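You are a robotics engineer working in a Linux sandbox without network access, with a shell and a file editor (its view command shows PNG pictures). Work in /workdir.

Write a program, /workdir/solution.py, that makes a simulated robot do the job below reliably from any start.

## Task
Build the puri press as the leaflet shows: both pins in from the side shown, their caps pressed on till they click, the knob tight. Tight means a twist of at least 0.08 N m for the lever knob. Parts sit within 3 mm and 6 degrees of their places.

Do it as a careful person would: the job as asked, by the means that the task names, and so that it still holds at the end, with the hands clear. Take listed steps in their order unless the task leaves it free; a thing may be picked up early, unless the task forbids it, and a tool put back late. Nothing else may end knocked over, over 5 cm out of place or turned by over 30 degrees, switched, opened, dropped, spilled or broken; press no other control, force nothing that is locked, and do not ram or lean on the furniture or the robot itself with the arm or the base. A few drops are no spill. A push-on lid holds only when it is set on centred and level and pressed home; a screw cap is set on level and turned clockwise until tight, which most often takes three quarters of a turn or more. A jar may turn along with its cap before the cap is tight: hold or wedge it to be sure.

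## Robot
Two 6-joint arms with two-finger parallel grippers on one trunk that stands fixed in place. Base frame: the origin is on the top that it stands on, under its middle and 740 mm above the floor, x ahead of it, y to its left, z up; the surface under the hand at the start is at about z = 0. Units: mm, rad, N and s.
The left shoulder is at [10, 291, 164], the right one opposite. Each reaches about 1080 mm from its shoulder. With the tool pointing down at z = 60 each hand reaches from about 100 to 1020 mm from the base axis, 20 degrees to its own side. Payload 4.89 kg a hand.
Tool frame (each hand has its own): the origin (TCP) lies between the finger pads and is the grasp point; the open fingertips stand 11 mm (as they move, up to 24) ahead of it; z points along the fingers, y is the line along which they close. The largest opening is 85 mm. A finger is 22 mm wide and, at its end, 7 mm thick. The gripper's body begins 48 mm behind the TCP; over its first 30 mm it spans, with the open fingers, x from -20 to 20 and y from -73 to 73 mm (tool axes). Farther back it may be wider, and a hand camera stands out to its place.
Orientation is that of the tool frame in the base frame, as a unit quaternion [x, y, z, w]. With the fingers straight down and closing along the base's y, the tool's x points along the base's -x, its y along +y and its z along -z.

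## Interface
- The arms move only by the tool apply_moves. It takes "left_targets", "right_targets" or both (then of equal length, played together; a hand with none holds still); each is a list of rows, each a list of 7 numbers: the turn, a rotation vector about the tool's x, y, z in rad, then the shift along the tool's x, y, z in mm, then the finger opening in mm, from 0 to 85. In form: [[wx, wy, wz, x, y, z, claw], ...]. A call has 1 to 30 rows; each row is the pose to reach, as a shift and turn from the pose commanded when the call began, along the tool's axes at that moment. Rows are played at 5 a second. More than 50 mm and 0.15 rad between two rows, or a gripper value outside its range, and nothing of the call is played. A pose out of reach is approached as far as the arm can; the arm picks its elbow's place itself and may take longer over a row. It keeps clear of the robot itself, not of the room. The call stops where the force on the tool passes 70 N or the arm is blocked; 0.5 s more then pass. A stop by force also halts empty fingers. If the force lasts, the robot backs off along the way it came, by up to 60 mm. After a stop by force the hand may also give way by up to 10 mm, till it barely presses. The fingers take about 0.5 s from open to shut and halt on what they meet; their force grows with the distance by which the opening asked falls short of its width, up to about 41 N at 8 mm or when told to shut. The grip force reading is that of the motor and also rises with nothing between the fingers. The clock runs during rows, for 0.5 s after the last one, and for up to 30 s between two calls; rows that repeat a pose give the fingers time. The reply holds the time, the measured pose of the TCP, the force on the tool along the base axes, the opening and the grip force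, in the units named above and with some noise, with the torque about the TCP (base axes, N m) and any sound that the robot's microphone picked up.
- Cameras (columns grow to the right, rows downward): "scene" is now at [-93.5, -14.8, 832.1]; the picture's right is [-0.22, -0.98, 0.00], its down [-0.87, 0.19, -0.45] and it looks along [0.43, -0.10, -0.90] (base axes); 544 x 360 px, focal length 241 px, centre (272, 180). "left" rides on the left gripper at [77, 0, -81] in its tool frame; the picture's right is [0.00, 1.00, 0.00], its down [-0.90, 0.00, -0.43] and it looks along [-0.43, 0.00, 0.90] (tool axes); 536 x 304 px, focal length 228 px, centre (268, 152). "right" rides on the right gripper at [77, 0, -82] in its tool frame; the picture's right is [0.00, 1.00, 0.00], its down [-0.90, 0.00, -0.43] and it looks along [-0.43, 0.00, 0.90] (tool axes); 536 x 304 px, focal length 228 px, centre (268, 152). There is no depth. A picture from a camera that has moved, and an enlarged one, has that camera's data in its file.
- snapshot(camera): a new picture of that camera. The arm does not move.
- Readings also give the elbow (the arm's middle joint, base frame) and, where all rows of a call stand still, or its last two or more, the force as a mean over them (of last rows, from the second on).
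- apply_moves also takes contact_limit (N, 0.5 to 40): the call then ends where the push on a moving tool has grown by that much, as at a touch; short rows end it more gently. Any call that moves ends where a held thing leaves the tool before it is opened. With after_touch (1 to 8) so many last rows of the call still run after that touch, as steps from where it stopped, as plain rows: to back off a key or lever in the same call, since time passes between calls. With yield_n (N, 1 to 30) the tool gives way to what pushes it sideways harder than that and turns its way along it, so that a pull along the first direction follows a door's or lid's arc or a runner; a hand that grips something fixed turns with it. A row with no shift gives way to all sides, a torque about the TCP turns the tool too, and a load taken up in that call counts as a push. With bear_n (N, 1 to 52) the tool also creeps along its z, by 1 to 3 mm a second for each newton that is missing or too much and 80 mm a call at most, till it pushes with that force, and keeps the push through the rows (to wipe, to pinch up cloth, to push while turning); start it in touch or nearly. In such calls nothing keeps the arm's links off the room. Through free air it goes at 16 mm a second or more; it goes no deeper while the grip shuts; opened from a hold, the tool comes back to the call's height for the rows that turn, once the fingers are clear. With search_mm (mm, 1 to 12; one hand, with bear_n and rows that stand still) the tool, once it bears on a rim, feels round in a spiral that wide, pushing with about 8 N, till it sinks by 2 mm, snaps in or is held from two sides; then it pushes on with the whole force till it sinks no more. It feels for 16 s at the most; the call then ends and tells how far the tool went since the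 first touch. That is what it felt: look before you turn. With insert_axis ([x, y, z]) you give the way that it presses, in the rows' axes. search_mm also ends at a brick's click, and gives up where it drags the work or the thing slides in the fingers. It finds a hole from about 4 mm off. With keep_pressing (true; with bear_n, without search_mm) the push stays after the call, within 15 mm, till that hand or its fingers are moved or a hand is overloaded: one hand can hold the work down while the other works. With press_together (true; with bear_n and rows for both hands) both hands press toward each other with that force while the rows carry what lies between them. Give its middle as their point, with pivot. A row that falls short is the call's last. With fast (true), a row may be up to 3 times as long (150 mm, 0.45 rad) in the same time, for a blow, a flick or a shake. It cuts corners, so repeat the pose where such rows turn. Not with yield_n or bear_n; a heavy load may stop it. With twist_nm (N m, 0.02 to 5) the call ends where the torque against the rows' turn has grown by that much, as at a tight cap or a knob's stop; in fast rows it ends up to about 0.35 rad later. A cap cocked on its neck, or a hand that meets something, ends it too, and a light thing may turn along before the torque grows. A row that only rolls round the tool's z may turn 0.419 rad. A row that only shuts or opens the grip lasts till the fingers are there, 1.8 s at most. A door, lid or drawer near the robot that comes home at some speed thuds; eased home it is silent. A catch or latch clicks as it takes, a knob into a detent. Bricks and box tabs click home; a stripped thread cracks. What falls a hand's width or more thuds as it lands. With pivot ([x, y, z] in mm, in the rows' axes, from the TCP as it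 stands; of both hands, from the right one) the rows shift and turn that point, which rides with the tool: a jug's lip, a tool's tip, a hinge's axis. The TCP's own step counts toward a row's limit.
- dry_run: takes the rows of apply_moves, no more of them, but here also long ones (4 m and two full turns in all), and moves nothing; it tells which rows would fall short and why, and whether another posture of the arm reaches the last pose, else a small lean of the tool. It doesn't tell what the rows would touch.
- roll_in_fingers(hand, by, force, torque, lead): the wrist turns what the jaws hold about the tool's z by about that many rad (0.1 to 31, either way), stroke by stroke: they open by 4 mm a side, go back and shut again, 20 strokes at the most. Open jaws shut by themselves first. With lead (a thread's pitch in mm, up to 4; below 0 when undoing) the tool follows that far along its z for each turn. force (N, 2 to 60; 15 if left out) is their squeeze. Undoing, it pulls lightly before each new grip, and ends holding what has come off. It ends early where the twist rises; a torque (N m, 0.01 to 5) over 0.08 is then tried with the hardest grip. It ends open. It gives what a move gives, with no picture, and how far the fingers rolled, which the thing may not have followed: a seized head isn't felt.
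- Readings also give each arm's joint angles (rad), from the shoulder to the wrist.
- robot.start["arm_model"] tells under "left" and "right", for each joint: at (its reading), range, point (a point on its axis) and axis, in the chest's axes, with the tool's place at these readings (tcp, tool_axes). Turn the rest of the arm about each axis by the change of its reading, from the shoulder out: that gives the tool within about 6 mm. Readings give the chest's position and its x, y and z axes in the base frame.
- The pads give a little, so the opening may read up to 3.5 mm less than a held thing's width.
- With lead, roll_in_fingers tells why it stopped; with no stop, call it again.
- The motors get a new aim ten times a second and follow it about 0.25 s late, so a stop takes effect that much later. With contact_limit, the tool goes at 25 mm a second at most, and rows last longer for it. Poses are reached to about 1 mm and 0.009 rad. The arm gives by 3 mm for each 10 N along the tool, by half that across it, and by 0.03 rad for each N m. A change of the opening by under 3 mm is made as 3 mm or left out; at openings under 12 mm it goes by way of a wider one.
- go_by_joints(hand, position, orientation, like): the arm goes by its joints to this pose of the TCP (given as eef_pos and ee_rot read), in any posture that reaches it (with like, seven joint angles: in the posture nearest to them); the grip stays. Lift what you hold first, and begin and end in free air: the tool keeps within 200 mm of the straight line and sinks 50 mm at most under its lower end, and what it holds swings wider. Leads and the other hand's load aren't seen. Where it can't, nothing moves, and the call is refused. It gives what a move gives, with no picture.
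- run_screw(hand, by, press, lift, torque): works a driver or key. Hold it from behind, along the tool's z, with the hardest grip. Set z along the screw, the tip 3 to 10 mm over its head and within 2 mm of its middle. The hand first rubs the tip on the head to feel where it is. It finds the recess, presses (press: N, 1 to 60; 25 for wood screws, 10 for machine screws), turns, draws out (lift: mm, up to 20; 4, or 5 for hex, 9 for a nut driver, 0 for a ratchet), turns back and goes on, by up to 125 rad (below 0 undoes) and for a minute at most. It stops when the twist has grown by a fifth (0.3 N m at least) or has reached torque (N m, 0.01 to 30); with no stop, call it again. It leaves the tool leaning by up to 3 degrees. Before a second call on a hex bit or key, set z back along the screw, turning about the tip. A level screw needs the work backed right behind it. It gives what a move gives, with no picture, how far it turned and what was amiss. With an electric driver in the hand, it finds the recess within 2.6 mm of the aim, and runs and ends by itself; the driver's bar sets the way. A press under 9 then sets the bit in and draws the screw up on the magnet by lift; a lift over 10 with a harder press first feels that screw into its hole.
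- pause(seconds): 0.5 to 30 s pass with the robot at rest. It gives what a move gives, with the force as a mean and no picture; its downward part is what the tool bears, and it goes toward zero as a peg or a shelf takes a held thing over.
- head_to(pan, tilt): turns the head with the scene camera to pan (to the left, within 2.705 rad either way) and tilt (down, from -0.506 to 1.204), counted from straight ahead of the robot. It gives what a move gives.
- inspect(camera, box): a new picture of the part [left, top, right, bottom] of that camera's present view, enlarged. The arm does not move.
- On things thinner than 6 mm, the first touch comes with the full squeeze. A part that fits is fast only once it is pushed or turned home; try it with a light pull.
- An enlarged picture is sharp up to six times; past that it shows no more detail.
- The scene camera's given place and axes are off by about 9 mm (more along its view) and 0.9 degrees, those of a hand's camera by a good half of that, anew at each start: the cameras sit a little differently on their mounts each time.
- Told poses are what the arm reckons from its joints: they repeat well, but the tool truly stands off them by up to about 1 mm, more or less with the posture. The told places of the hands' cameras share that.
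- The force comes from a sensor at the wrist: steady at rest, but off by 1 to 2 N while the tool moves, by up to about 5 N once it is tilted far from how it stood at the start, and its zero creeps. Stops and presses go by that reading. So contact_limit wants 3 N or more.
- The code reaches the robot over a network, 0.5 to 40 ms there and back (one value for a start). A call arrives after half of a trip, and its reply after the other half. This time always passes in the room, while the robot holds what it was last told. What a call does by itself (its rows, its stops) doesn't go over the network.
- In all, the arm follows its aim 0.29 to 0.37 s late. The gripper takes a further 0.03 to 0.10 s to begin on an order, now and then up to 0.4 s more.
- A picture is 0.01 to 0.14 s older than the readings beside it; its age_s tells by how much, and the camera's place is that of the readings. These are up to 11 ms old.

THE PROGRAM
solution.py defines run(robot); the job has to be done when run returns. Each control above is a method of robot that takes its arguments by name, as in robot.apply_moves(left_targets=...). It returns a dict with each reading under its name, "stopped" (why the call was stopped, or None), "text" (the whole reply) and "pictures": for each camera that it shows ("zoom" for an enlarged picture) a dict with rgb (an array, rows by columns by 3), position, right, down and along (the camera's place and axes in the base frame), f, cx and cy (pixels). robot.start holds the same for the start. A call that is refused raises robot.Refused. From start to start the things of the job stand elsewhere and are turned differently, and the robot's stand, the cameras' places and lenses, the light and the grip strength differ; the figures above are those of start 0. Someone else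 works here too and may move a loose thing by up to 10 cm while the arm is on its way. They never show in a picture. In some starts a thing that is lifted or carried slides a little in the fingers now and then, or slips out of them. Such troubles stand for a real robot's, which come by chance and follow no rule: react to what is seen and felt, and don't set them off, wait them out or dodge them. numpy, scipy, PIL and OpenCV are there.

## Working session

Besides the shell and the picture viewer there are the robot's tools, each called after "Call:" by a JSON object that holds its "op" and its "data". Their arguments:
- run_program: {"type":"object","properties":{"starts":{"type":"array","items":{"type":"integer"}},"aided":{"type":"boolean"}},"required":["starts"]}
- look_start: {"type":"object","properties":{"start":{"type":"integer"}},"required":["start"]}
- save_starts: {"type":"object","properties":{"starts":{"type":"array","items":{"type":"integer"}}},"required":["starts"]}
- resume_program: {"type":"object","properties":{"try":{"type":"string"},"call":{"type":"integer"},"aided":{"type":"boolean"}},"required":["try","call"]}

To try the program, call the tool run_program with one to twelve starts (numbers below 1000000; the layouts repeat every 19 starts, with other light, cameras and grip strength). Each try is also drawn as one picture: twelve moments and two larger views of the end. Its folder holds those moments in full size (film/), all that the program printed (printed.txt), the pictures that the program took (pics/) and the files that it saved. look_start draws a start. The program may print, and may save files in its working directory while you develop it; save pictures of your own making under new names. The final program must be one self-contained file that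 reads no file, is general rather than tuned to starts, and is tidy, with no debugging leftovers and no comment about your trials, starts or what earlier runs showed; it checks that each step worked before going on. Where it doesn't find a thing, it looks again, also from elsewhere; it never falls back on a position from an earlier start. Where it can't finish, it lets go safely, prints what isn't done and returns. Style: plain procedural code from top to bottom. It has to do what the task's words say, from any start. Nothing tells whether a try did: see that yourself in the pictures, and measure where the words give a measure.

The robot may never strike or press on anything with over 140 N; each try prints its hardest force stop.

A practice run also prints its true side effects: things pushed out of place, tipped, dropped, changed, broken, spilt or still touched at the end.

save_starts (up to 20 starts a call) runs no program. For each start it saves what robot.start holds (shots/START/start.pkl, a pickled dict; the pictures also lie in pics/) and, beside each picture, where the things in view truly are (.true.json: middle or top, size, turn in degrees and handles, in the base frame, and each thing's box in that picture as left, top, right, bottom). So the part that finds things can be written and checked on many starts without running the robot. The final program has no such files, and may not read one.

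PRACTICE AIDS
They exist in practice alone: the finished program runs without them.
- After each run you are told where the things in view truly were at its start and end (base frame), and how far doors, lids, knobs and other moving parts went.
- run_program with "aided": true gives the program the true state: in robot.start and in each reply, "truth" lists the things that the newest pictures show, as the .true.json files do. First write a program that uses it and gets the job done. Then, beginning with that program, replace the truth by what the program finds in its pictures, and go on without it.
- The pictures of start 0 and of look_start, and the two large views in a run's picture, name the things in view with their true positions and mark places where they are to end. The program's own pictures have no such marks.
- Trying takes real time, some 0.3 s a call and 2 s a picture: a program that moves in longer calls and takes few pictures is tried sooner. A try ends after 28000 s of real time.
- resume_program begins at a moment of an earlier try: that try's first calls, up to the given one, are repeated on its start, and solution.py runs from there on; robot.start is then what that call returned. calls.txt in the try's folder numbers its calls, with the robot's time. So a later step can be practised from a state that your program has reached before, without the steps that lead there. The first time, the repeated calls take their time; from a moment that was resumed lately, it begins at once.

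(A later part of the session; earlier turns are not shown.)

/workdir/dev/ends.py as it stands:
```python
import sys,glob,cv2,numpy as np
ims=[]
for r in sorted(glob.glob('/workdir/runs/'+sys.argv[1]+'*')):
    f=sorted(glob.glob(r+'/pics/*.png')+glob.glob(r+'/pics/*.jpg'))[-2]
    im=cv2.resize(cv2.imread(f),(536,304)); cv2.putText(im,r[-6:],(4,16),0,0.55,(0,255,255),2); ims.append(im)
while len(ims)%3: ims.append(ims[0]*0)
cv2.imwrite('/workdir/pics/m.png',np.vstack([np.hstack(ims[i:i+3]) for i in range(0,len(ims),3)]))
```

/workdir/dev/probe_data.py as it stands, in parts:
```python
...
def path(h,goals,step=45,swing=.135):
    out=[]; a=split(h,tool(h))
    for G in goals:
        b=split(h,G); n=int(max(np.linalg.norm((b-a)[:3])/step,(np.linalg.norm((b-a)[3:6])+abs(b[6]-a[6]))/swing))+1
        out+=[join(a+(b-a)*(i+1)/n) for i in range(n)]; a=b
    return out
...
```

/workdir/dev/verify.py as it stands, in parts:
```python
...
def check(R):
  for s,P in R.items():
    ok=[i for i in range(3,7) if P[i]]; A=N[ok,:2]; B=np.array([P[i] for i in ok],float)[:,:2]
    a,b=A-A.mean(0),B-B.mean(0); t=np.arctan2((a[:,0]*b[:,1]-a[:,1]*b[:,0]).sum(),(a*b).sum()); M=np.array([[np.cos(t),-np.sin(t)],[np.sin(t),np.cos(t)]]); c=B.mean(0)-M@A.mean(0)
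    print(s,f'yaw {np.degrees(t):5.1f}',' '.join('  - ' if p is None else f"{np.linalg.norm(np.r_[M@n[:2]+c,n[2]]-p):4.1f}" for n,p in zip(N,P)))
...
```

View /workdir/pics/m.png

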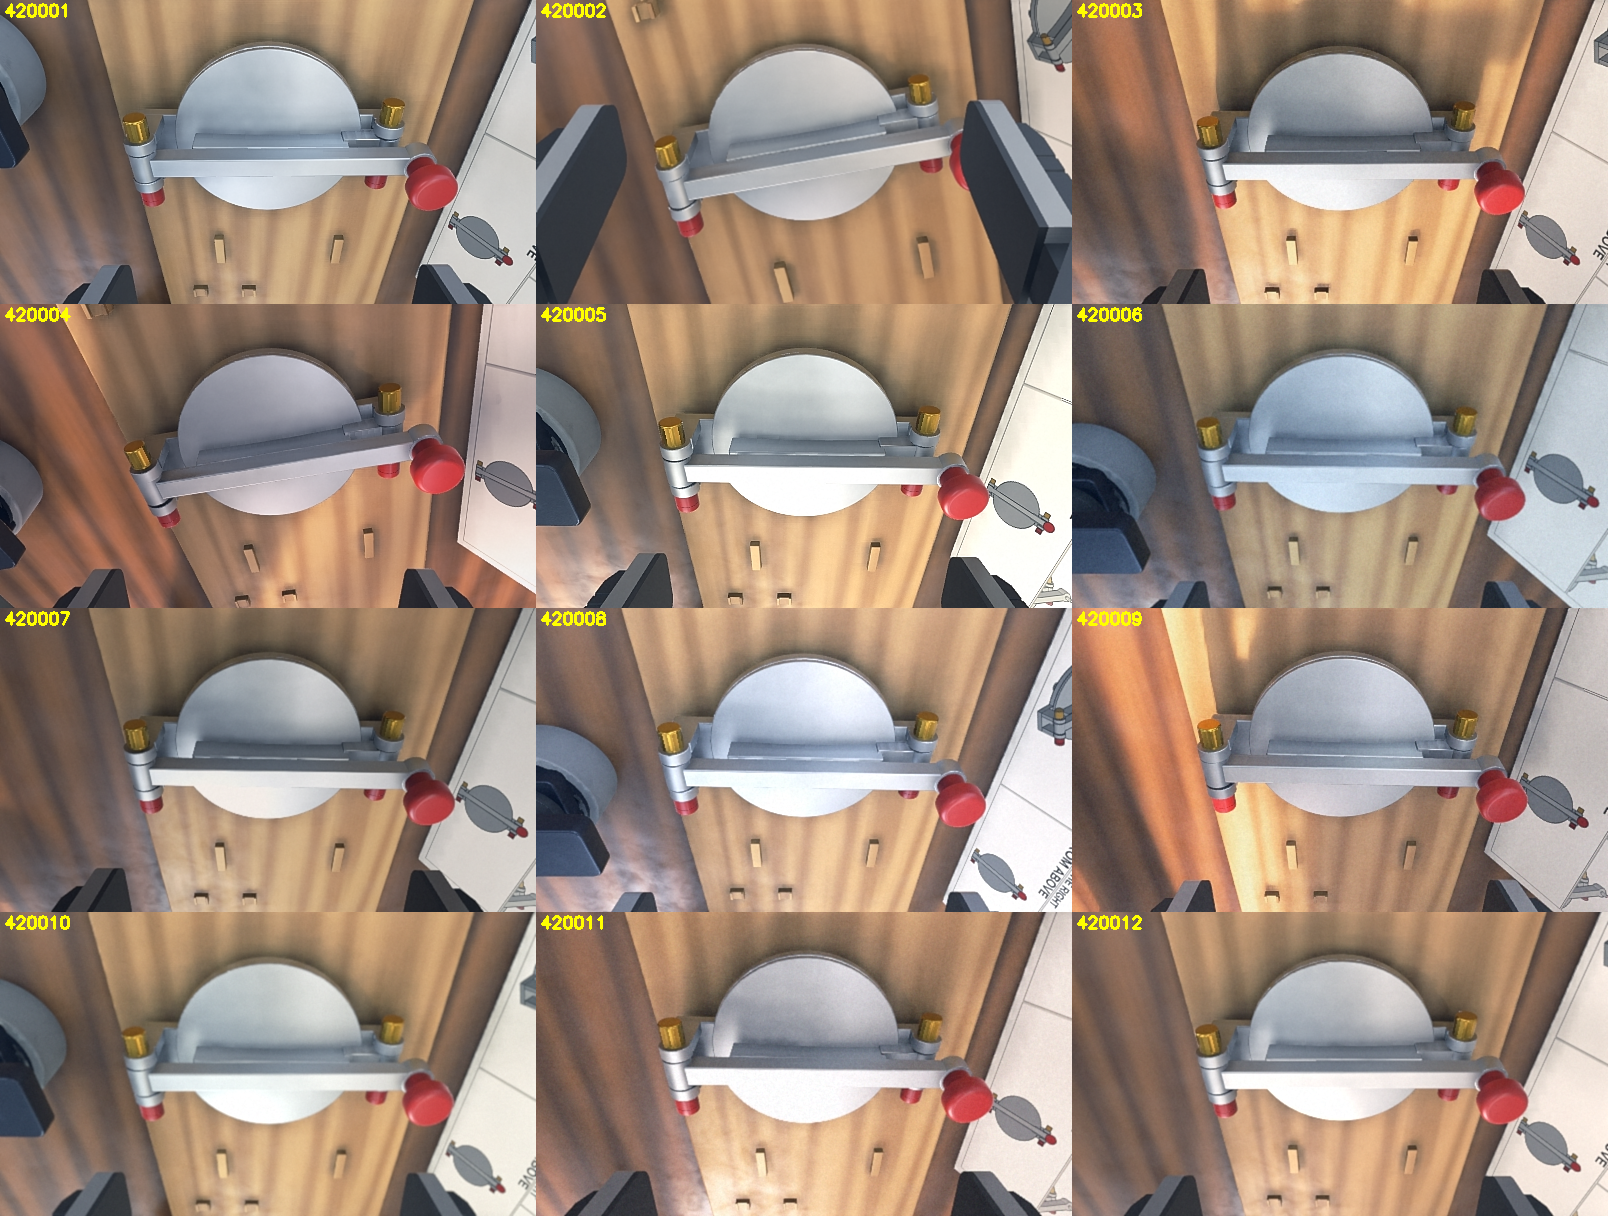

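Call:
{"op": "run_program", "data": {"starts": [420013,420014,420015,420016,420017,420018,420019,655003,655010,777123,888456,901234], "aided": false}}

```text
start 420013: the program ran to its end; ended at 899 s after 544 calls; force stops 0; side effects: none; picture: runs/048_start420013/film.png
truly, at the start (base frame, mm): press plate middle [319.0, 195.0, 25.0], turned -90.0 degrees; press lever middle [293.0, -155.0, 33.0], turned -90.0 degrees; hinge pin middle [187.0, 243.0, 26.0], turned -85.0 degrees; hinge pin middle [187.0, 139.0, 26.0], turned -85.0 degrees; lever knob middle [288.0, -288.0, 28.0], turned 146.0 degrees; puri press leaflet middle [554.0, 42.0, 133.0], turned -86.0 degrees; red chutney pot middle [478.0, 471.0, 26.0], turned -90.0 degrees; egg pakoda middle [394.0, 471.0, 25.0], turned -60.0 degrees; press base middle [282.0, 0.0, 45.0], turned -90.0 degrees; small bamboo board middle [290.0, 0.0, 13.0], turned -90.0 degrees; egg pakoda middle [318.0, 471.0, 25.0], turned 160.0 degrees; platter middle [400.0, 510.0, 6.0], turned -90.0 degrees; green chutney pot middle [478.0, 549.0, 26.0], turned -90.0 degrees
truly, at the end (base frame, mm): press plate middle [295.0, -2.0, 45.0], turned -89.0 degrees; press lever middle [290.0, -3.0, 71.0], turned -89.0 degrees; hinge pin middle [187.0, 0.0, 66.0], turned 0.0 degrees; hinge pin middle [373.0, 2.0, 42.0], turned -178.0 degrees; lever knob middle [391.0, -2.0, 90.0], turned -167.0 degrees; pin cap middle [187.0, -33.0, 66.0], turned 0.0 degrees; pin cap middle [374.0, -32.0, 42.0], turned -179.0 degrees; green chutney pot middle [478.0, 549.0, 26.0], turned -90.0 degrees; red chutney pot middle [478.0, 471.0, 26.0], turned -90.0 degrees; egg pakoda middle [394.0, 549.0, 25.0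], turned -130.0 degrees; egg pakoda middle [394.0, 471.0, 25.0], turned -60.0 degrees; platter middle [400.0, 510.0, 6.0], turned -90.0 degrees
Setback: the plate caught on its way in.
Setback: the near cap caught on its way in.
The press is built.

start 420014: the program ran to its end; ended at 788 s after 446 calls; force stops 0; side effects: none; picture: runs/048_start420014/film.png
truly, at the start (base frame, mm): press plate middle [375.0, 150.0, 25.0], turned 82.0 degrees; press lever middle [343.0, -205.0, 33.0], turned -90.0 degrees; hinge pin middle [237.0, 193.0, 26.0], turned -85.0 degrees; hinge pin middle [237.0, 89.0, 26.0], turned -85.0 degrees; lever knob middle [361.0, -325.0, 28.0], turned 124.0 degrees; pin cap middle [249.0, -283.0, 28.0], turned 0.0 degrees; pin cap middle [309.0, -283.0, 28.0], turned 0.0 degrees; puri press leaflet middle [599.0, -74.0, 133.0], turned -90.0 degrees; press base middle [332.0, -50.0, 45.0], turned -90.0 degrees; small bamboo board middle [340.0, -50.0, 13.0], turned -90.0 degrees
truly, at the end (base frame, mm): press plate middle [346.0, -51.0, 45.0], turned -91.0 degrees; press lever middle [342.0, -53.0, 71.0], turned -91.0 degrees; hinge pin middle [425.0, -50.0, 42.0], turned -179.0 degrees; hinge pin middle [239.0, -48.0, 66.0], turned -1.0 degrees; lever knob middle [443.0, -54.0, 90.0], turned 155.0 degrees; pin cap middle [238.0, -81.0, 66.0], turned -1.0 degrees; pin cap middle [425.0, -83.0, 42.0], turned 0.0 degrees; green chutney pot middle [528.0, 499.0, 26.0], turned -90.0 degrees; egg pakoda middle [444.0, 499.0, 25.0], turned -130.0 degrees; egg pakoda middle [368.0, 499.0, 25.0], turned 90.0 degrees; red chutney pot middle [528.0, 421.0, 26.0], turned -90.0 degrees; egg pakoda middle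 [444.0, 421.0, 25.0], turned -60.0 degrees; platter middle [450.0, 460.0, 6.0], turned -90.0 degrees; egg pakoda middle [368.0, 421.0, 25.0], turned 160.0 degrees
The press is built.

start 420015: the program ran to its end; ended at 796 s after 467 calls; force stops 0; side effects: none; picture: runs/048_start420015/film.png
truly, at the start (base frame, mm): press plate middle [319.0, 195.0, 25.0], turned -90.0 degrees; press lever middle [293.0, -155.0, 33.0], turned -90.0 degrees; hinge pin middle [187.0, 243.0, 26.0], turned -85.0 degrees; hinge pin middle [187.0, 139.0, 26.0], turned -85.0 degrees; lever knob middle [409.0, -251.0, 28.0], turned 141.0 degrees; puri press leaflet middle [558.0, -2.0, 133.0], turned -89.0 degrees; red chutney pot middle [478.0, 471.0, 26.0], turned -90.0 degrees; press base middle [282.0, 0.0, 45.0], turned -90.0 degrees; egg pakoda middle [394.0, 471.0, 25.0], turned -60.0 degrees; small bamboo board middle [290.0, 0.0, 13.0], turned -90.0 degrees; egg pakoda middle [318.0, 471.0, 25.0], turned 160.0 degrees
truly, at the end (base frame, mm): press plate middle [295.0, -2.0, 45.0], turned -89.0 degrees; press lever middle [290.0, -2.0, 71.0], turned -88.0 degrees; hinge pin middle [187.0, -1.0, 66.0], turned -178.0 degrees; hinge pin middle [374.0, 3.0, 42.0], turned 2.0 degrees; lever knob middle [392.0, 1.0, 90.0], turned -168.0 degrees; pin cap middle [188.0, -34.0, 66.0], turned -115.0 degrees; pin cap middle [375.0, -30.0, 42.0], turned -178.0 degrees; green chutney pot middle [478.0, 549.0, 26.0], turned -90.0 degrees; red chutney pot middle [478.0, 471.0, 26.0], turned -90.0 degrees; egg pakoda middle [394.0, 549.0, 25.0], turned -130.0 degrees; egg pakoda middle [394.0, 471.0, 25.0], turned -60.0 degrees; platter middle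 [400.0, 510.0, 6.0], turned -90.0 degrees
The press is built.

start 420016: the program ran to its end; ended at 1048 s after 662 calls; force stops 0; side effects: none; picture: runs/048_start420016/film.png
truly, at the start (base frame, mm): press plate middle [269.0, 245.0, 25.0], turned -90.0 degrees; press lever middle [200.0, -143.0, 25.0], turned -87.0 degrees; hinge pin middle [137.0, 189.0, 26.0], turned -85.0 degrees; lever knob middle [347.0, -211.0, 28.0], turned -108.0 degrees; puri press leaflet middle [510.0, 134.0, 133.0], turned -90.0 degrees; red chutney pot middle [428.0, 521.0, 26.0], turned -90.0 degrees; egg pakoda middle [344.0, 521.0, 25.0], turned -60.0 degrees; green chutney pot middle [428.0, 599.0, 26.0], turned -90.0 degrees; egg pakoda middle [268.0, 521.0, 25.0], turned 160.0 degrees; platter middle [350.0, 560.0, 6.0], turned -90.0 degrees; press base middle [232.0, 50.0, 45.0], turned -90.0 degrees; egg pakoda middle [344.0, 599.0, 25.0], turned -130.0 degrees; small bamboo board middle [240.0, 50.0, 13.0], turned -90.0 degrees
truly, at the end (base frame, mm): press plate middle [244.0, 49.0, 45.0], turned -93.0 degrees; press lever middle [239.0, 50.0, 71.0], turned -92.0 degrees; hinge pin middle [136.0, 58.0, 66.0], turned 177.0 degrees; hinge pin middle [323.0, 48.0, 42.0], turned -3.0 degrees; lever knob middle [340.0, 47.0, 90.0], turned -64.0 degrees; pin cap middle [134.0, 25.0, 66.0], turned 177.0 degrees; pin cap middle [321.0, 15.0, 42.0], turned -3.0 degrees; red chutney pot middle [428.0, 521.0, 26.0], turned -90.0 degrees; green chutney pot middle [428.0, 599.0, 26.0], turned -90.0 degrees; egg pakoda middle [344.0, 599.0, 25.0], turned -130.0 degrees; egg pakoda middle [344.0, 521.0, 25.0], turned -60.0 degrees; platter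 middle [350.0, 560.0, 6.0], turned -90.0 degrees
Setback: the plate isn't where it was.
Setback: the fingers didn't get down to the lever.
The press is built.

start 420017: the program ran to its end; ended at 847 s after 506 calls; force stops 0; side effects: none; picture: runs/048_start420017/film.png
truly, at the start (base frame, mm): press plate middle [369.0, 95.0, 25.0], turned -90.0 degrees; press lever middle [292.0, -384.0, 25.0], turned -86.0 degrees; hinge pin middle [237.0, 143.0, 26.0], turned -85.0 degrees; hinge pin middle [237.0, 39.0, 26.0], turned -85.0 degrees; lever knob middle [327.0, -220.0, 28.0], turned 169.0 degrees; puri press leaflet middle [603.0, -168.0, 133.0], turned -87.0 degrees; press base middle [332.0, -100.0, 45.0], turned -90.0 degrees; small bamboo board middle [340.0, -100.0, 13.0], turned -90.0 degrees; egg pakoda middle [444.0, 371.0, 25.0], turned -60.0 degrees; red chutney pot middle [528.0, 371.0, 26.0], turned -90.0 degrees; egg pakoda middle [368.0, 371.0, 25.0], turned 160.0 degrees
truly, at the end (base frame, mm): press plate middle [346.0, -100.0, 45.0], turned -90.0 degrees; press lever middle [342.0, -100.0, 71.0], turned -91.0 degrees; hinge pin middle [239.0, -96.0, 66.0], turned -2.0 degrees; hinge pin middle [425.0, -98.0, 42.0], turned -2.0 degrees; lever knob middle [443.0, -101.0, 90.0], turned -172.0 degrees; pin cap middle [238.0, -130.0, 66.0], turned -1.0 degrees; pin cap middle [425.0, -131.0, 42.0], turned 0.0 degrees; green chutney pot middle [528.0, 449.0, 26.0], turned -90.0 degrees; egg pakoda middle [444.0, 449.0, 25.0], turned -130.0 degrees; egg pakoda middle [368.0, 449.0, 25.0], turned 90.0 degrees; platter middle [450.0, 410.0, 6.0], turned -90.0 degrees; red chutney pot middle [528.0, 371.0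, 26.0], turned -90.0 degrees; egg pakoda middle [444.0, 371.0, 25.0], turned -60.0 degrees; egg pakoda middle [368.0, 371.0, 25.0], turned 160.0 degrees
Setback: the knob isn't where it was.
The press is built.

start 420018: the program ran to its end; ended at 835 s after 489 calls; force stops 0; side effects: none; picture: runs/048_start420018/film.png
truly, at the start (base frame, mm): press plate middle [330.0, 231.0, 25.0], turned 16.0 degrees; press lever middle [293.0, -155.0, 33.0], turned -90.0 degrees; hinge pin middle [187.0, 243.0, 26.0], turned -85.0 degrees; hinge pin middle [187.0, 139.0, 26.0], turned -85.0 degrees; lever knob middle [386.0, -202.0, 28.0], turned 78.0 degrees; red chutney pot middle [478.0, 471.0, 26.0], turned -90.0 degrees; puri press leaflet middle [557.0, -13.0, 133.0], turned -87.0 degrees; green chutney pot middle [478.0, 549.0, 26.0], turned -90.0 degrees; egg pakoda middle [394.0, 471.0, 25.0], turned -60.0 degrees; platter middle [400.0, 510.0, 6.0], turned -90.0 degrees; press base middle [282.0, 0.0, 45.0], turned -90.0 degrees
truly, at the end (base frame, mm): press plate middle [295.0, -2.0, 45.0], turned -89.0 degrees; press lever middle [291.0, -3.0, 71.0], turned -89.0 degrees; hinge pin middle [188.0, -1.0, 66.0], turned 1.0 degrees; lever knob middle [392.0, -1.0, 90.0], turned 94.0 degrees; pin cap middle [188.0, -34.0, 66.0], turned 1.0 degrees; pin cap middle [375.0, -32.0, 42.0], turned 1.0 degrees; green chutney pot middle [478.0, 549.0, 26.0], turned -90.0 degrees; red chutney pot middle [478.0, 471.0, 26.0], turned -90.0 degrees; egg pakoda middle [394.0, 471.0, 25.0], turned -60.0 degrees; platter middle [400.0, 510.0, 6.0], turned -90.0 degrees
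Setback: the lever sat askew.
The press is built.

start 420019: the program ran to its end; ended at 837 s after 483 calls; force stops 0; side effects: none; picture: runs/048_start420019/film.png
truly, at the start (base frame, mm): press plate middle [365.0, 180.0, 25.0], turned 75.0 degrees; press lever middle [300.0, -193.0, 32.0], turned 103.0 degrees; hinge pin middle [237.0, 193.0, 26.0], turned -85.0 degrees; hinge pin middle [237.0, 89.0, 26.0], turned -85.0 degrees; lever knob middle [450.0, -224.0, 28.0], turned -61.0 degrees; puri press leaflet middle [600.0, -44.0, 133.0], turned -93.0 degrees; red chutney pot middle [528.0, 421.0, 26.0], turned -90.0 degrees; egg pakoda middle [444.0, 421.0, 25.0], turned -60.0 degrees; press base middle [332.0, -50.0, 45.0], turned -90.0 degrees; egg pakoda middle [368.0, 421.0, 25.0], turned 160.0 degrees; small bamboo board middle [340.0, -50.0, 13.0], turned -90.0 degrees; platter middle [450.0, 460.0, 6.0], turned -90.0 degrees; green chutney pot middle [528.0, 499.0, 26.0], turned -90.0 degrees; egg pakoda middle [444.0, 499.0, 25.0], turned -130.0 degrees
truly, at the end (base frame, mm): press plate middle [346.0, -51.0, 45.0], turned -89.0 degrees; press lever middle [343.0, -53.0, 71.0], turned -90.0 degrees; hinge pin middle [239.0, -51.0, 65.0], turned 1.0 degrees; lever knob middle [445.0, -52.0, 90.0], turned -40.0 degrees; pin cap middle [239.0, -84.0, 65.0], turned 1.0 degrees; pin cap middle [425.0, -82.0, 42.0], turned 1.0 degrees; green chutney pot middle [528.0, 499.0, 26.0], turned -90.0 degrees; egg pakoda middle [444.0, 499.0, 25.0], turned -130.0 degrees; egg pakoda middle [368.0, 499.0, 25.0], turned 90.0 degrees; red chutney pot middle [528.0, 421.0, 26.0], turned -90.0 degrees; platter middle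 [450.0, 460.0, 6.0], turned -90.0 degrees; egg pakoda middle [444.0, 421.0, 25.0], turned -60.0 degrees; egg pakoda middle [368.0, 421.0, 25.0], turned 160.0 degrees
Setback: the lever sat askew.
The press is built.

start 655003: the program ran to its end; ended at 923 s after 529 calls; force stops 0; side effects: none; picture: runs/048_start655003/film.png
truly, at the start (base frame, mm): press plate middle [369.0, 145.0, 25.0], turned -90.0 degrees; press lever middle [313.0, -197.0, 34.0], turned 89.0 degrees; hinge pin middle [237.0, 193.0, 26.0], turned -67.0 degrees; hinge pin middle [237.0, 89.0, 26.0], turned -98.0 degrees; lever knob middle [467.0, -314.0, 28.0], turned 162.0 degrees; pin cap middle [249.0, -283.0, 28.0], turned 0.0 degrees; pin cap middle [309.0, -283.0, 28.0], turned 0.0 degrees; puri press leaflet middle [599.0, -16.0, 133.0], turned -89.0 degrees; red chutney pot middle [528.0, 421.0, 26.0], turned -90.0 degrees; egg pakoda middle [444.0, 421.0, 25.0], turned -60.0 degrees; egg pakoda middle [368.0, 421.0, 25.0], turned 160.0 degrees; press base middle [332.0, -50.0, 45.0], turned -90.0 degrees; platter middle [450.0, 460.0, 6.0], turned -90.0 degrees
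truly, at the end (base frame, mm): press plate middle [346.0, -52.0, 45.0], turned -91.0 degrees; press lever middle [343.0, -53.0, 71.0], turned -92.0 degrees; hinge pin middle [239.0, -46.0, 65.0], turned -1.0 degrees; hinge pin middle [425.0, -52.0, 42.0], turned 179.0 degrees; lever knob middle [445.0, -56.0, 90.0], turned -166.0 degrees; pin cap middle [239.0, -79.0, 65.0], turned -1.0 degrees; pin cap middle [424.0, -85.0, 42.0], turned -1.0 degrees; green chutney pot middle [528.0, 499.0, 26.0], turned -90.0 degrees; egg pakoda middle [444.0, 499.0, 25.0], turned -130.0 degrees; egg pakoda middle [368.0, 499.0, 25.0], turned 90.0 degrees; red chutney pot middle [528.0, 421.0, 26.0], turned -90.0 degrees; egg pakoda middle [444.0, 421.0, 25.0], turned -60.0 degrees; platter middle [450.0, 460.0, 6.0], turned -90.0 degrees; egg pakoda middle [368.0, 421.0, 25.0], turned 160.0 degrees
Setback: the lever slipped out of the fingers.
Setback: the lever sat askew.
The press is built.

start 655010: the program ran to its end; ended at 886 s after 601 calls; force stops 0; side effects: none; picture: runs/048_start655010/film.png
truly, at the start (base frame, mm): press plate middle [330.0, 231.0, 25.0], turned 16.0 degrees; press lever middle [293.0, -155.0, 33.0], turned -90.0 degrees; hinge pin middle [187.0, 243.0, 26.0], turned -85.0 degrees; hinge pin middle [187.0, 139.0, 26.0], turned -85.0 degrees; lever knob middle [386.0, -202.0, 28.0], turned 78.0 degrees; puri press leaflet middle [557.0, -13.0, 133.0], turned -87.0 degrees; red chutney pot middle [478.0, 471.0, 26.0], turned -90.0 degrees; egg pakoda middle [394.0, 471.0, 25.0], turned -60.0 degrees; press base middle [282.0, 0.0, 45.0], turned -90.0 degrees; egg pakoda middle [318.0, 471.0, 25.0], turned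 160.0 degrees; small bamboo board middle [290.0, 0.0, 13.0], turned -90.0 degrees; green chutney pot middle [478.0, 549.0, 26.0], turned -90.0 degrees; platter middle [400.0, 510.0, 6.0], turned -90.0 degrees
truly, at the end (base frame, mm): press plate middle [296.0, -3.0, 45.0], turned -90.0 degrees; press lever middle [291.0, -4.0, 71.0], turned -90.0 degrees; hinge pin middle [188.0, -1.0, 66.0], turned -1.0 degrees; hinge pin middle [375.0, 0.0, 42.0], turned -2.0 degrees; lever knob middle [392.0, -3.0, 90.0], turned 101.0 degrees; pin cap middle [188.0, -34.0, 66.0], turned 0.0 degrees; pin cap middle [375.0, -33.0, 42.0], turned -179.0 degrees; green chutney pot middle [478.0, 549.0, 26.0], turned -90.0 degrees; red chutney pot middle [478.0, 471.0, 26.0], turned -90.0 degrees; egg pakoda middle [394.0, 549.0, 25.0], turned -130.0 degrees; egg pakoda middle [394.0, 471.0, 25.0], turned -60.0 degrees; platter middle [400.0, 510.0, 6.0], turned -90.0 degrees
Setback: the lever caught on its way in.
Setback: no hand can get at the near cap.
The press is built.

start 777123: the program ran to its end; ended at 761 s after 463 calls; force stops 0; side effects: none; picture: runs/048_start777123/film.png
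truly, at the start (base frame, mm): press plate middle [330.0, 231.0, 25.0], turned 16.0 degrees; press lever middle [293.0, -155.0, 33.0], turned -90.0 degrees; hinge pin middle [187.0, 243.0, 26.0], turned -85.0 degrees; hinge pin middle [187.0, 139.0, 26.0], turned -85.0 degrees; lever knob middle [386.0, -202.0, 28.0], turned 78.0 degrees; puri press leaflet middle [557.0, -13.0, 133.0], turned -87.0 degrees; red chutney pot middle [478.0, 471.0, 26.0], turned -90.0 degrees; egg pakoda middle [394.0, 471.0, 25.0], turned -60.0 degrees; green chutney pot middle [478.0, 549.0, 26.0], turned -90.0 degrees; platter middle [400.0, 510.0, 6.0], turned -90.0 degrees; egg pakoda middle [318.0, 471.0, 25.0], turned 160.0 degrees; egg pakoda middle [394.0, 549.0, 25.0], turned -130.0 degrees; press base middle [282.0, 0.0, 45.0], turned -90.0 degrees; small bamboo board middle [290.0, 0.0, 13.0], turned -90.0 degrees
truly, at the end (base frame, mm): press plate middle [295.0, -2.0, 45.0], turned -92.0 degrees; press lever middle [290.0, -1.0, 71.0], turned -92.0 degrees; hinge pin middle [188.0, 6.0, 66.0], turned 179.0 degrees; lever knob middle [392.0, -4.0, 90.0], turned 100.0 degrees; pin cap middle [373.0, -36.0, 42.0], turned -2.0 degrees; pin cap middle [186.0, -27.0, 66.0], turned 179.0 degrees; green chutney pot middle [478.0, 549.0, 26.0], turned -90.0 degrees; red chutney pot middle [478.0, 471.0, 26.0], turned -90.0 degrees; egg pakoda middle [394.0, 549.0, 25.0], turned -130.0 degrees; egg pakoda middle [394.0, 471.0, 25.0], turned -60.0 degrees; platter middle [400.0, 510.0, 6.0], turned -90.0 degrees
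The press is built.

start 888456: the program ran to its end; ended at 900 s after 554 calls; force stops 0; side effects: none; picture: runs/048_start888456/film.png
truly, at the start (base frame, mm): press plate middle [369.0, 145.0, 25.0], turned -90.0 degrees; press lever middle [313.0, -197.0, 34.0], turned 89.0 degrees; hinge pin middle [237.0, 193.0, 26.0], turned -67.0 degrees; hinge pin middle [237.0, 89.0, 26.0], turned -98.0 degrees; lever knob middle [467.0, -314.0, 28.0], turned 162.0 degrees; pin cap middle [249.0, -283.0, 28.0], turned 0.0 degrees; pin cap middle [309.0, -283.0, 28.0], turned 0.0 degrees; puri press leaflet middle [599.0, -16.0, 133.0], turned -89.0 degrees; red chutney pot middle [528.0, 421.0, 26.0], turned -90.0 degrees; egg pakoda middle [444.0, 421.0, 25.0], turned -60.0 degrees
truly, at the end (base frame, mm): press plate middle [345.0, -52.0, 45.0], turned -89.0 degrees; press lever middle [342.0, -53.0, 71.0], turned -89.0 degrees; hinge pin middle [239.0, -51.0, 65.0], turned 1.0 degrees; lever knob middle [443.0, -51.0, 90.0], turned -170.0 degrees; pin cap middle [239.0, -84.0, 65.0], turned 1.0 degrees; pin cap middle [425.0, -81.0, 42.0], turned 1.0 degrees; green chutney pot middle [528.0, 499.0, 26.0], turned -90.0 degrees; egg pakoda middle [444.0, 499.0, 25.0], turned -130.0 degrees; egg pakoda middle [368.0, 499.0, 25.0], turned 90.0 degrees; red chutney pot middle [528.0, 421.0, 26.0], turned -90.0 degrees; platter middle [450.0, 460.0, 6.0], turned -90.0 degrees; egg pakoda middle [444.0, 421.0, 25.0], turned -60.0 degrees; egg pakoda middle [368.0, 421.0, 25.0], turned 160.0 degrees
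Setback: the knob has shifted too far in the fingers.
Setback: the lever sat askew.
The press is built.

start 901234: the program ran to its end; ended at 812 s after 513 calls; force stops 0; side effects: none; picture: runs/048_start901234/film.png
truly, at the start (base frame, mm): press plate middle [319.0, 195.0, 25.0], turned -90.0 degrees; press lever middle [280.0, -149.0, 33.0], turned -90.0 degrees; hinge pin middle [187.0, 243.0, 26.0], turned -85.0 degrees; hinge pin middle [187.0, 139.0, 26.0], turned -85.0 degrees; lever knob middle [303.0, -277.0, 28.0], turned 57.0 degrees; puri press leaflet middle [557.0, -46.0, 133.0], turned -90.0 degrees; red chutney pot middle [478.0, 471.0, 26.0], turned -90.0 degrees; press base middle [282.0, 0.0, 45.0], turned -90.0 degrees
truly, at the end (base frame, mm): press plate middle [296.0, -1.0, 45.0], turned -90.0 degrees; press lever middle [291.0, -1.0, 71.0], turned -89.0 degrees; hinge pin middle [188.0, 2.0, 66.0], turned 0.0 degrees; hinge pin middle [375.0, 2.0, 42.0], turned -180.0 degrees; lever knob middle [392.0, 1.0, 90.0], turned 98.0 degrees; pin cap middle [188.0, -32.0, 66.0], turned 0.0 degrees; pin cap middle [375.0, -31.0, 42.0], turned 0.0 degrees; green chutney pot middle [478.0, 549.0, 26.0], turned -90.0 degrees; red chutney pot middle [478.0, 471.0, 26.0], turned -90.0 degrees; egg pakoda middle [394.0, 471.0, 25.0], turned -60.0 degrees; platter middle [400.0, 510.0, 6.0], turned -90.0 degrees
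Setback: the plate caught on its way in.
The press is built.
```

```bash
cd /workdir && cat > dev/verify2.py <<'EOF'
import sys; sys.path.insert(0,'/workdir/dev')
from verify import check
check({420013:[(295,-2,45),(290,-3,71),(391,-2,90),(187,0,66),(373,2,42),(187,-33,66),(374,-32,42)],
420014:[(346,-51,45),(342,-53,71),(443,-54,90),(239,-48,66),(425,-50,42),(238,-81,66),(425,-83,42)],
420015:[(295,-2,45),(290,-2,71),(392,1,90),(187,-1,66),(374,3,42),(188,-34,66),(375,-30,42)],
420016:[(244,49,45),(239,50,71),(340,47,90),(136,58,66),(323,48,42),(134,25,66),(321,15,42)],
420017:[(346,-100,45),(342,-100,71),(443,-101,90),(239,-96,66),(425,-98,42),(238,-130,66),(425,-131,42)],
420018:[(295,-2,45),(291,-3,71),(392,-1,90),(188,-1,66),None,(188,-34,66),(375,-32,42)],
420019:[(346,-51,45),(343,-53,71),(445,-52,90),(239,-51,65),None,(239,-84,65),(425,-82,42)],
655003:[(346,-52,45),(343,-53,71),(445,-56,90),(239,-46,65),(425,-52,42),(239,-79,65),(424,-85,42)],
655010:[(296,-3,45),(291,-4,71),(392,-3,90),(188,-1,66),(375,0,42),(188,-34,66),(375,-33,42)],
777123:[(295,-2,45),(290,-1,71),(392,-4,90),(188,6,66),None,(186,-27,66),(373,-36,42)],
888456:[(345,-52,45),(342,-53,71),(443,-51,90),(239,-51,65),None,(239,-84,65),(425,-81,42)],
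901234:[(296,-1,45),(291,-1,71),(392,1,90),(188,2,66),(375,2,42),(188,-32,66),(375,-31,42)]})
EOF
python dev/verify2.py; python dev/ends.py 048; cat runs/04[78]_*/printed.txt | sort | uniq -c | sort -rn; grep -l Setback runs/04[78]_*/printed.txt | wc -l; rm -rf __pycache__ dev/__pycache__
```

```text
420013 yaw   0.5  1.6  1.9  2.0  0.1  0.8  0.2  0.8
420014 yaw  -0.6  0.6  1.9  2.0  0.3  0.5  0.4  0.6
420015 yaw   1.2  1.5  1.6  0.8  0.5  0.5  0.2  0.7
420016 yaw  -3.1  1.8  0.8  2.3  0.3  0.7  0.5  0.6
420017 yaw  -0.5  0.9  0.7  1.2  0.6  0.5  0.7  0.5
420018 yaw   0.6  0.3  1.3  1.2  0.0   -   0.3  0.6
420019 yaw   0.6  1.1  1.3  1.6  1.1   -   1.0  0.6
655003 yaw  -1.8  0.6  1.7  1.7  1.0  0.7  1.4  0.6
655010 yaw   0.3  1.2  1.8  1.8  0.2  0.6  0.4  0.5
777123 yaw  -2.8  1.0  1.4  2.1  0.0   -   0.4  0.6
888456 yaw   0.9  0.7  1.6  1.4  1.1   -   1.0  0.7
901234 yaw   0.1  1.3  1.2  1.7  0.6  0.6  0.6  0.6
     24 The press is built.
      6 Setback: the lever sat askew.
      4 Setback: the plate caught on its way in.
      3 Setback: the plate isn't where it was.
      2 Setback: the lever slipped out of the fingers.
      2 Setback: the lever caught on its way in.
      1 Setback: the plate slipped out of the fingers.
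      1 Setback: the near cap caught on its way in.
      1 Setback: the knob isn't where it was.
      1 Setback: the knob has shifted too far in the fingers.
      1 Setback: the fingers didn't get down to the lever.
      1 Setback: the far cap doesn't sit right.
      1 Setback: no hand can get at the near cap.
17
```

View /workdir/pics/m.png

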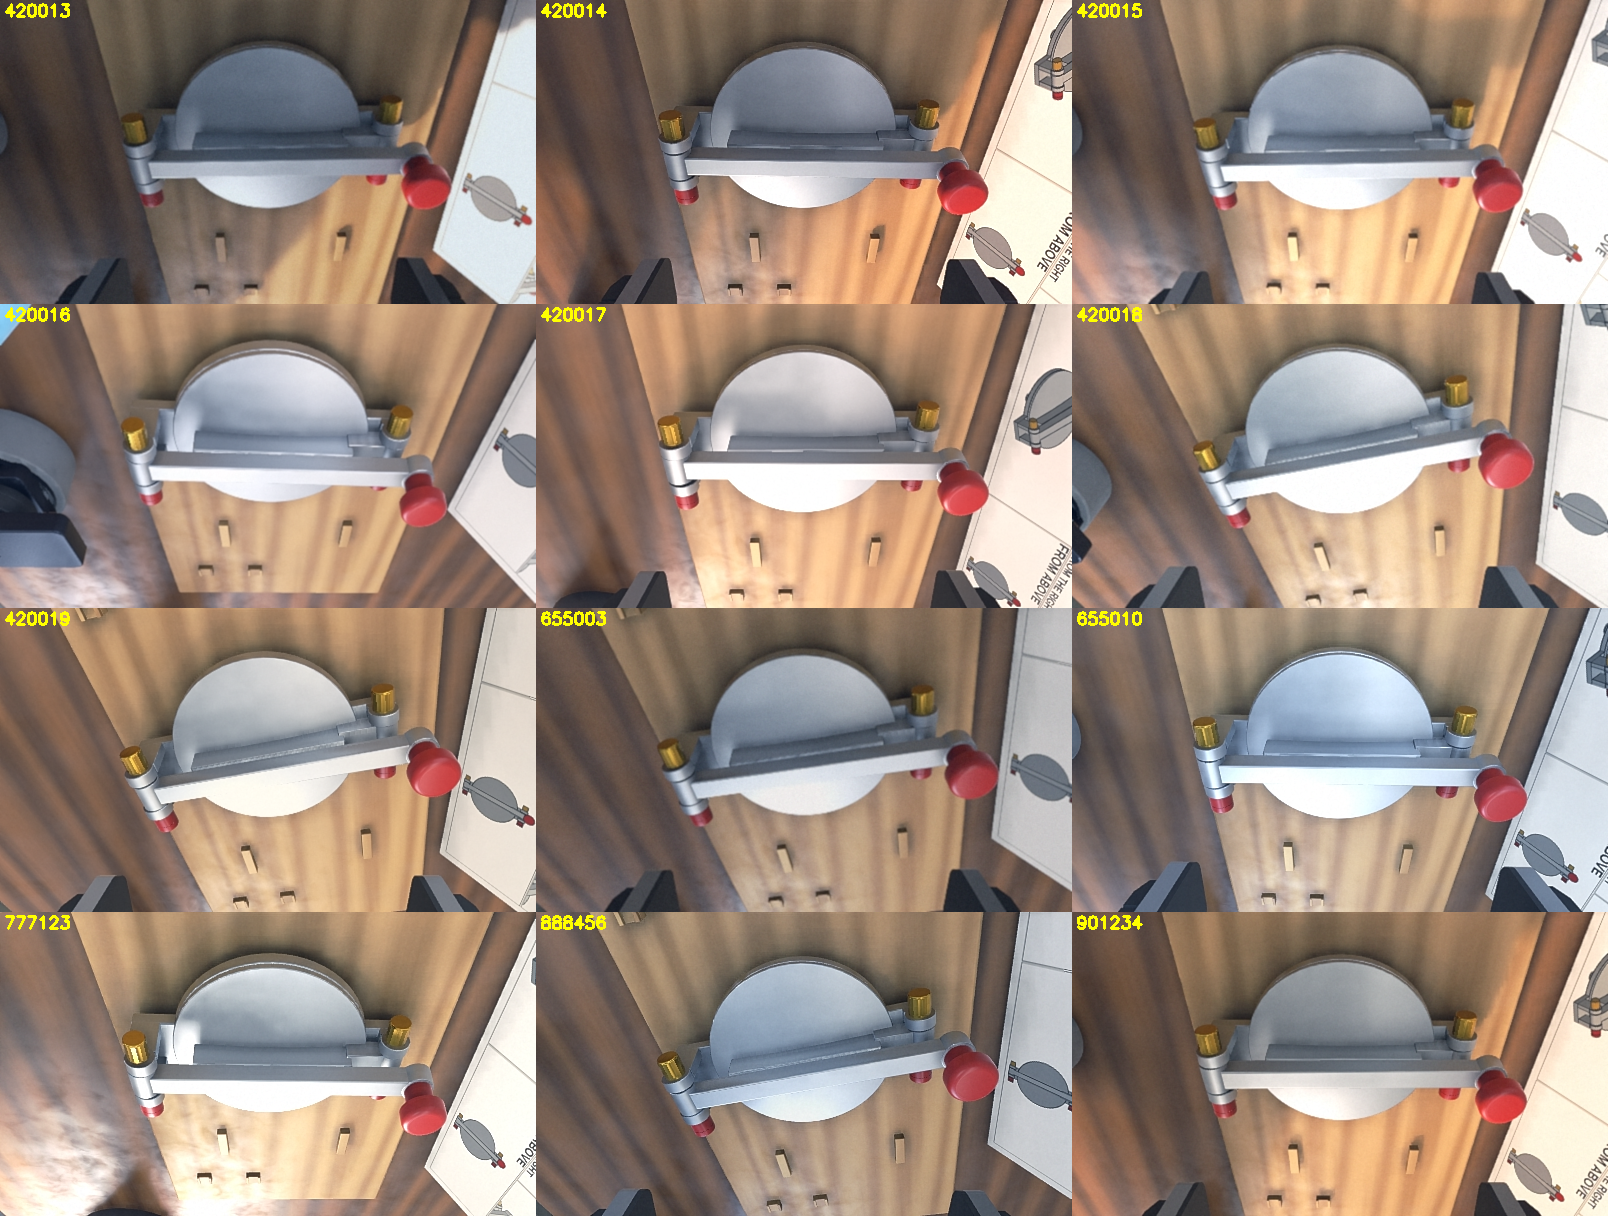

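```bash
cd /workdir && for r in runs/047_start420001 runs/048_start901234; do cmp solution.py $r/solution.py && echo same; done; grep -n -E "^(import|from) " solution.py; grep -n -i -E "open\(|imread|imwrite|pickle|truth|np\.load|trial[s ]|debug" solution.py; grep -n "print(" solution.py; wc -l solution.py
```

```text
same
same
7:from functools import lru_cache, partial
9:import cv2
10:import numpy as np
11:from numpy.linalg import inv, norm
12:from scipy.spatial.transform import Rotation
512:    trial = dict(view, told=view["told"] @ frame(shifts[scores.argmax()]))
1585:            print(f"Setback: {setback}.")
1618:    print("The press is built." if done else f"Not done: {', '.join(missing)}.")
1618 solution.py
```

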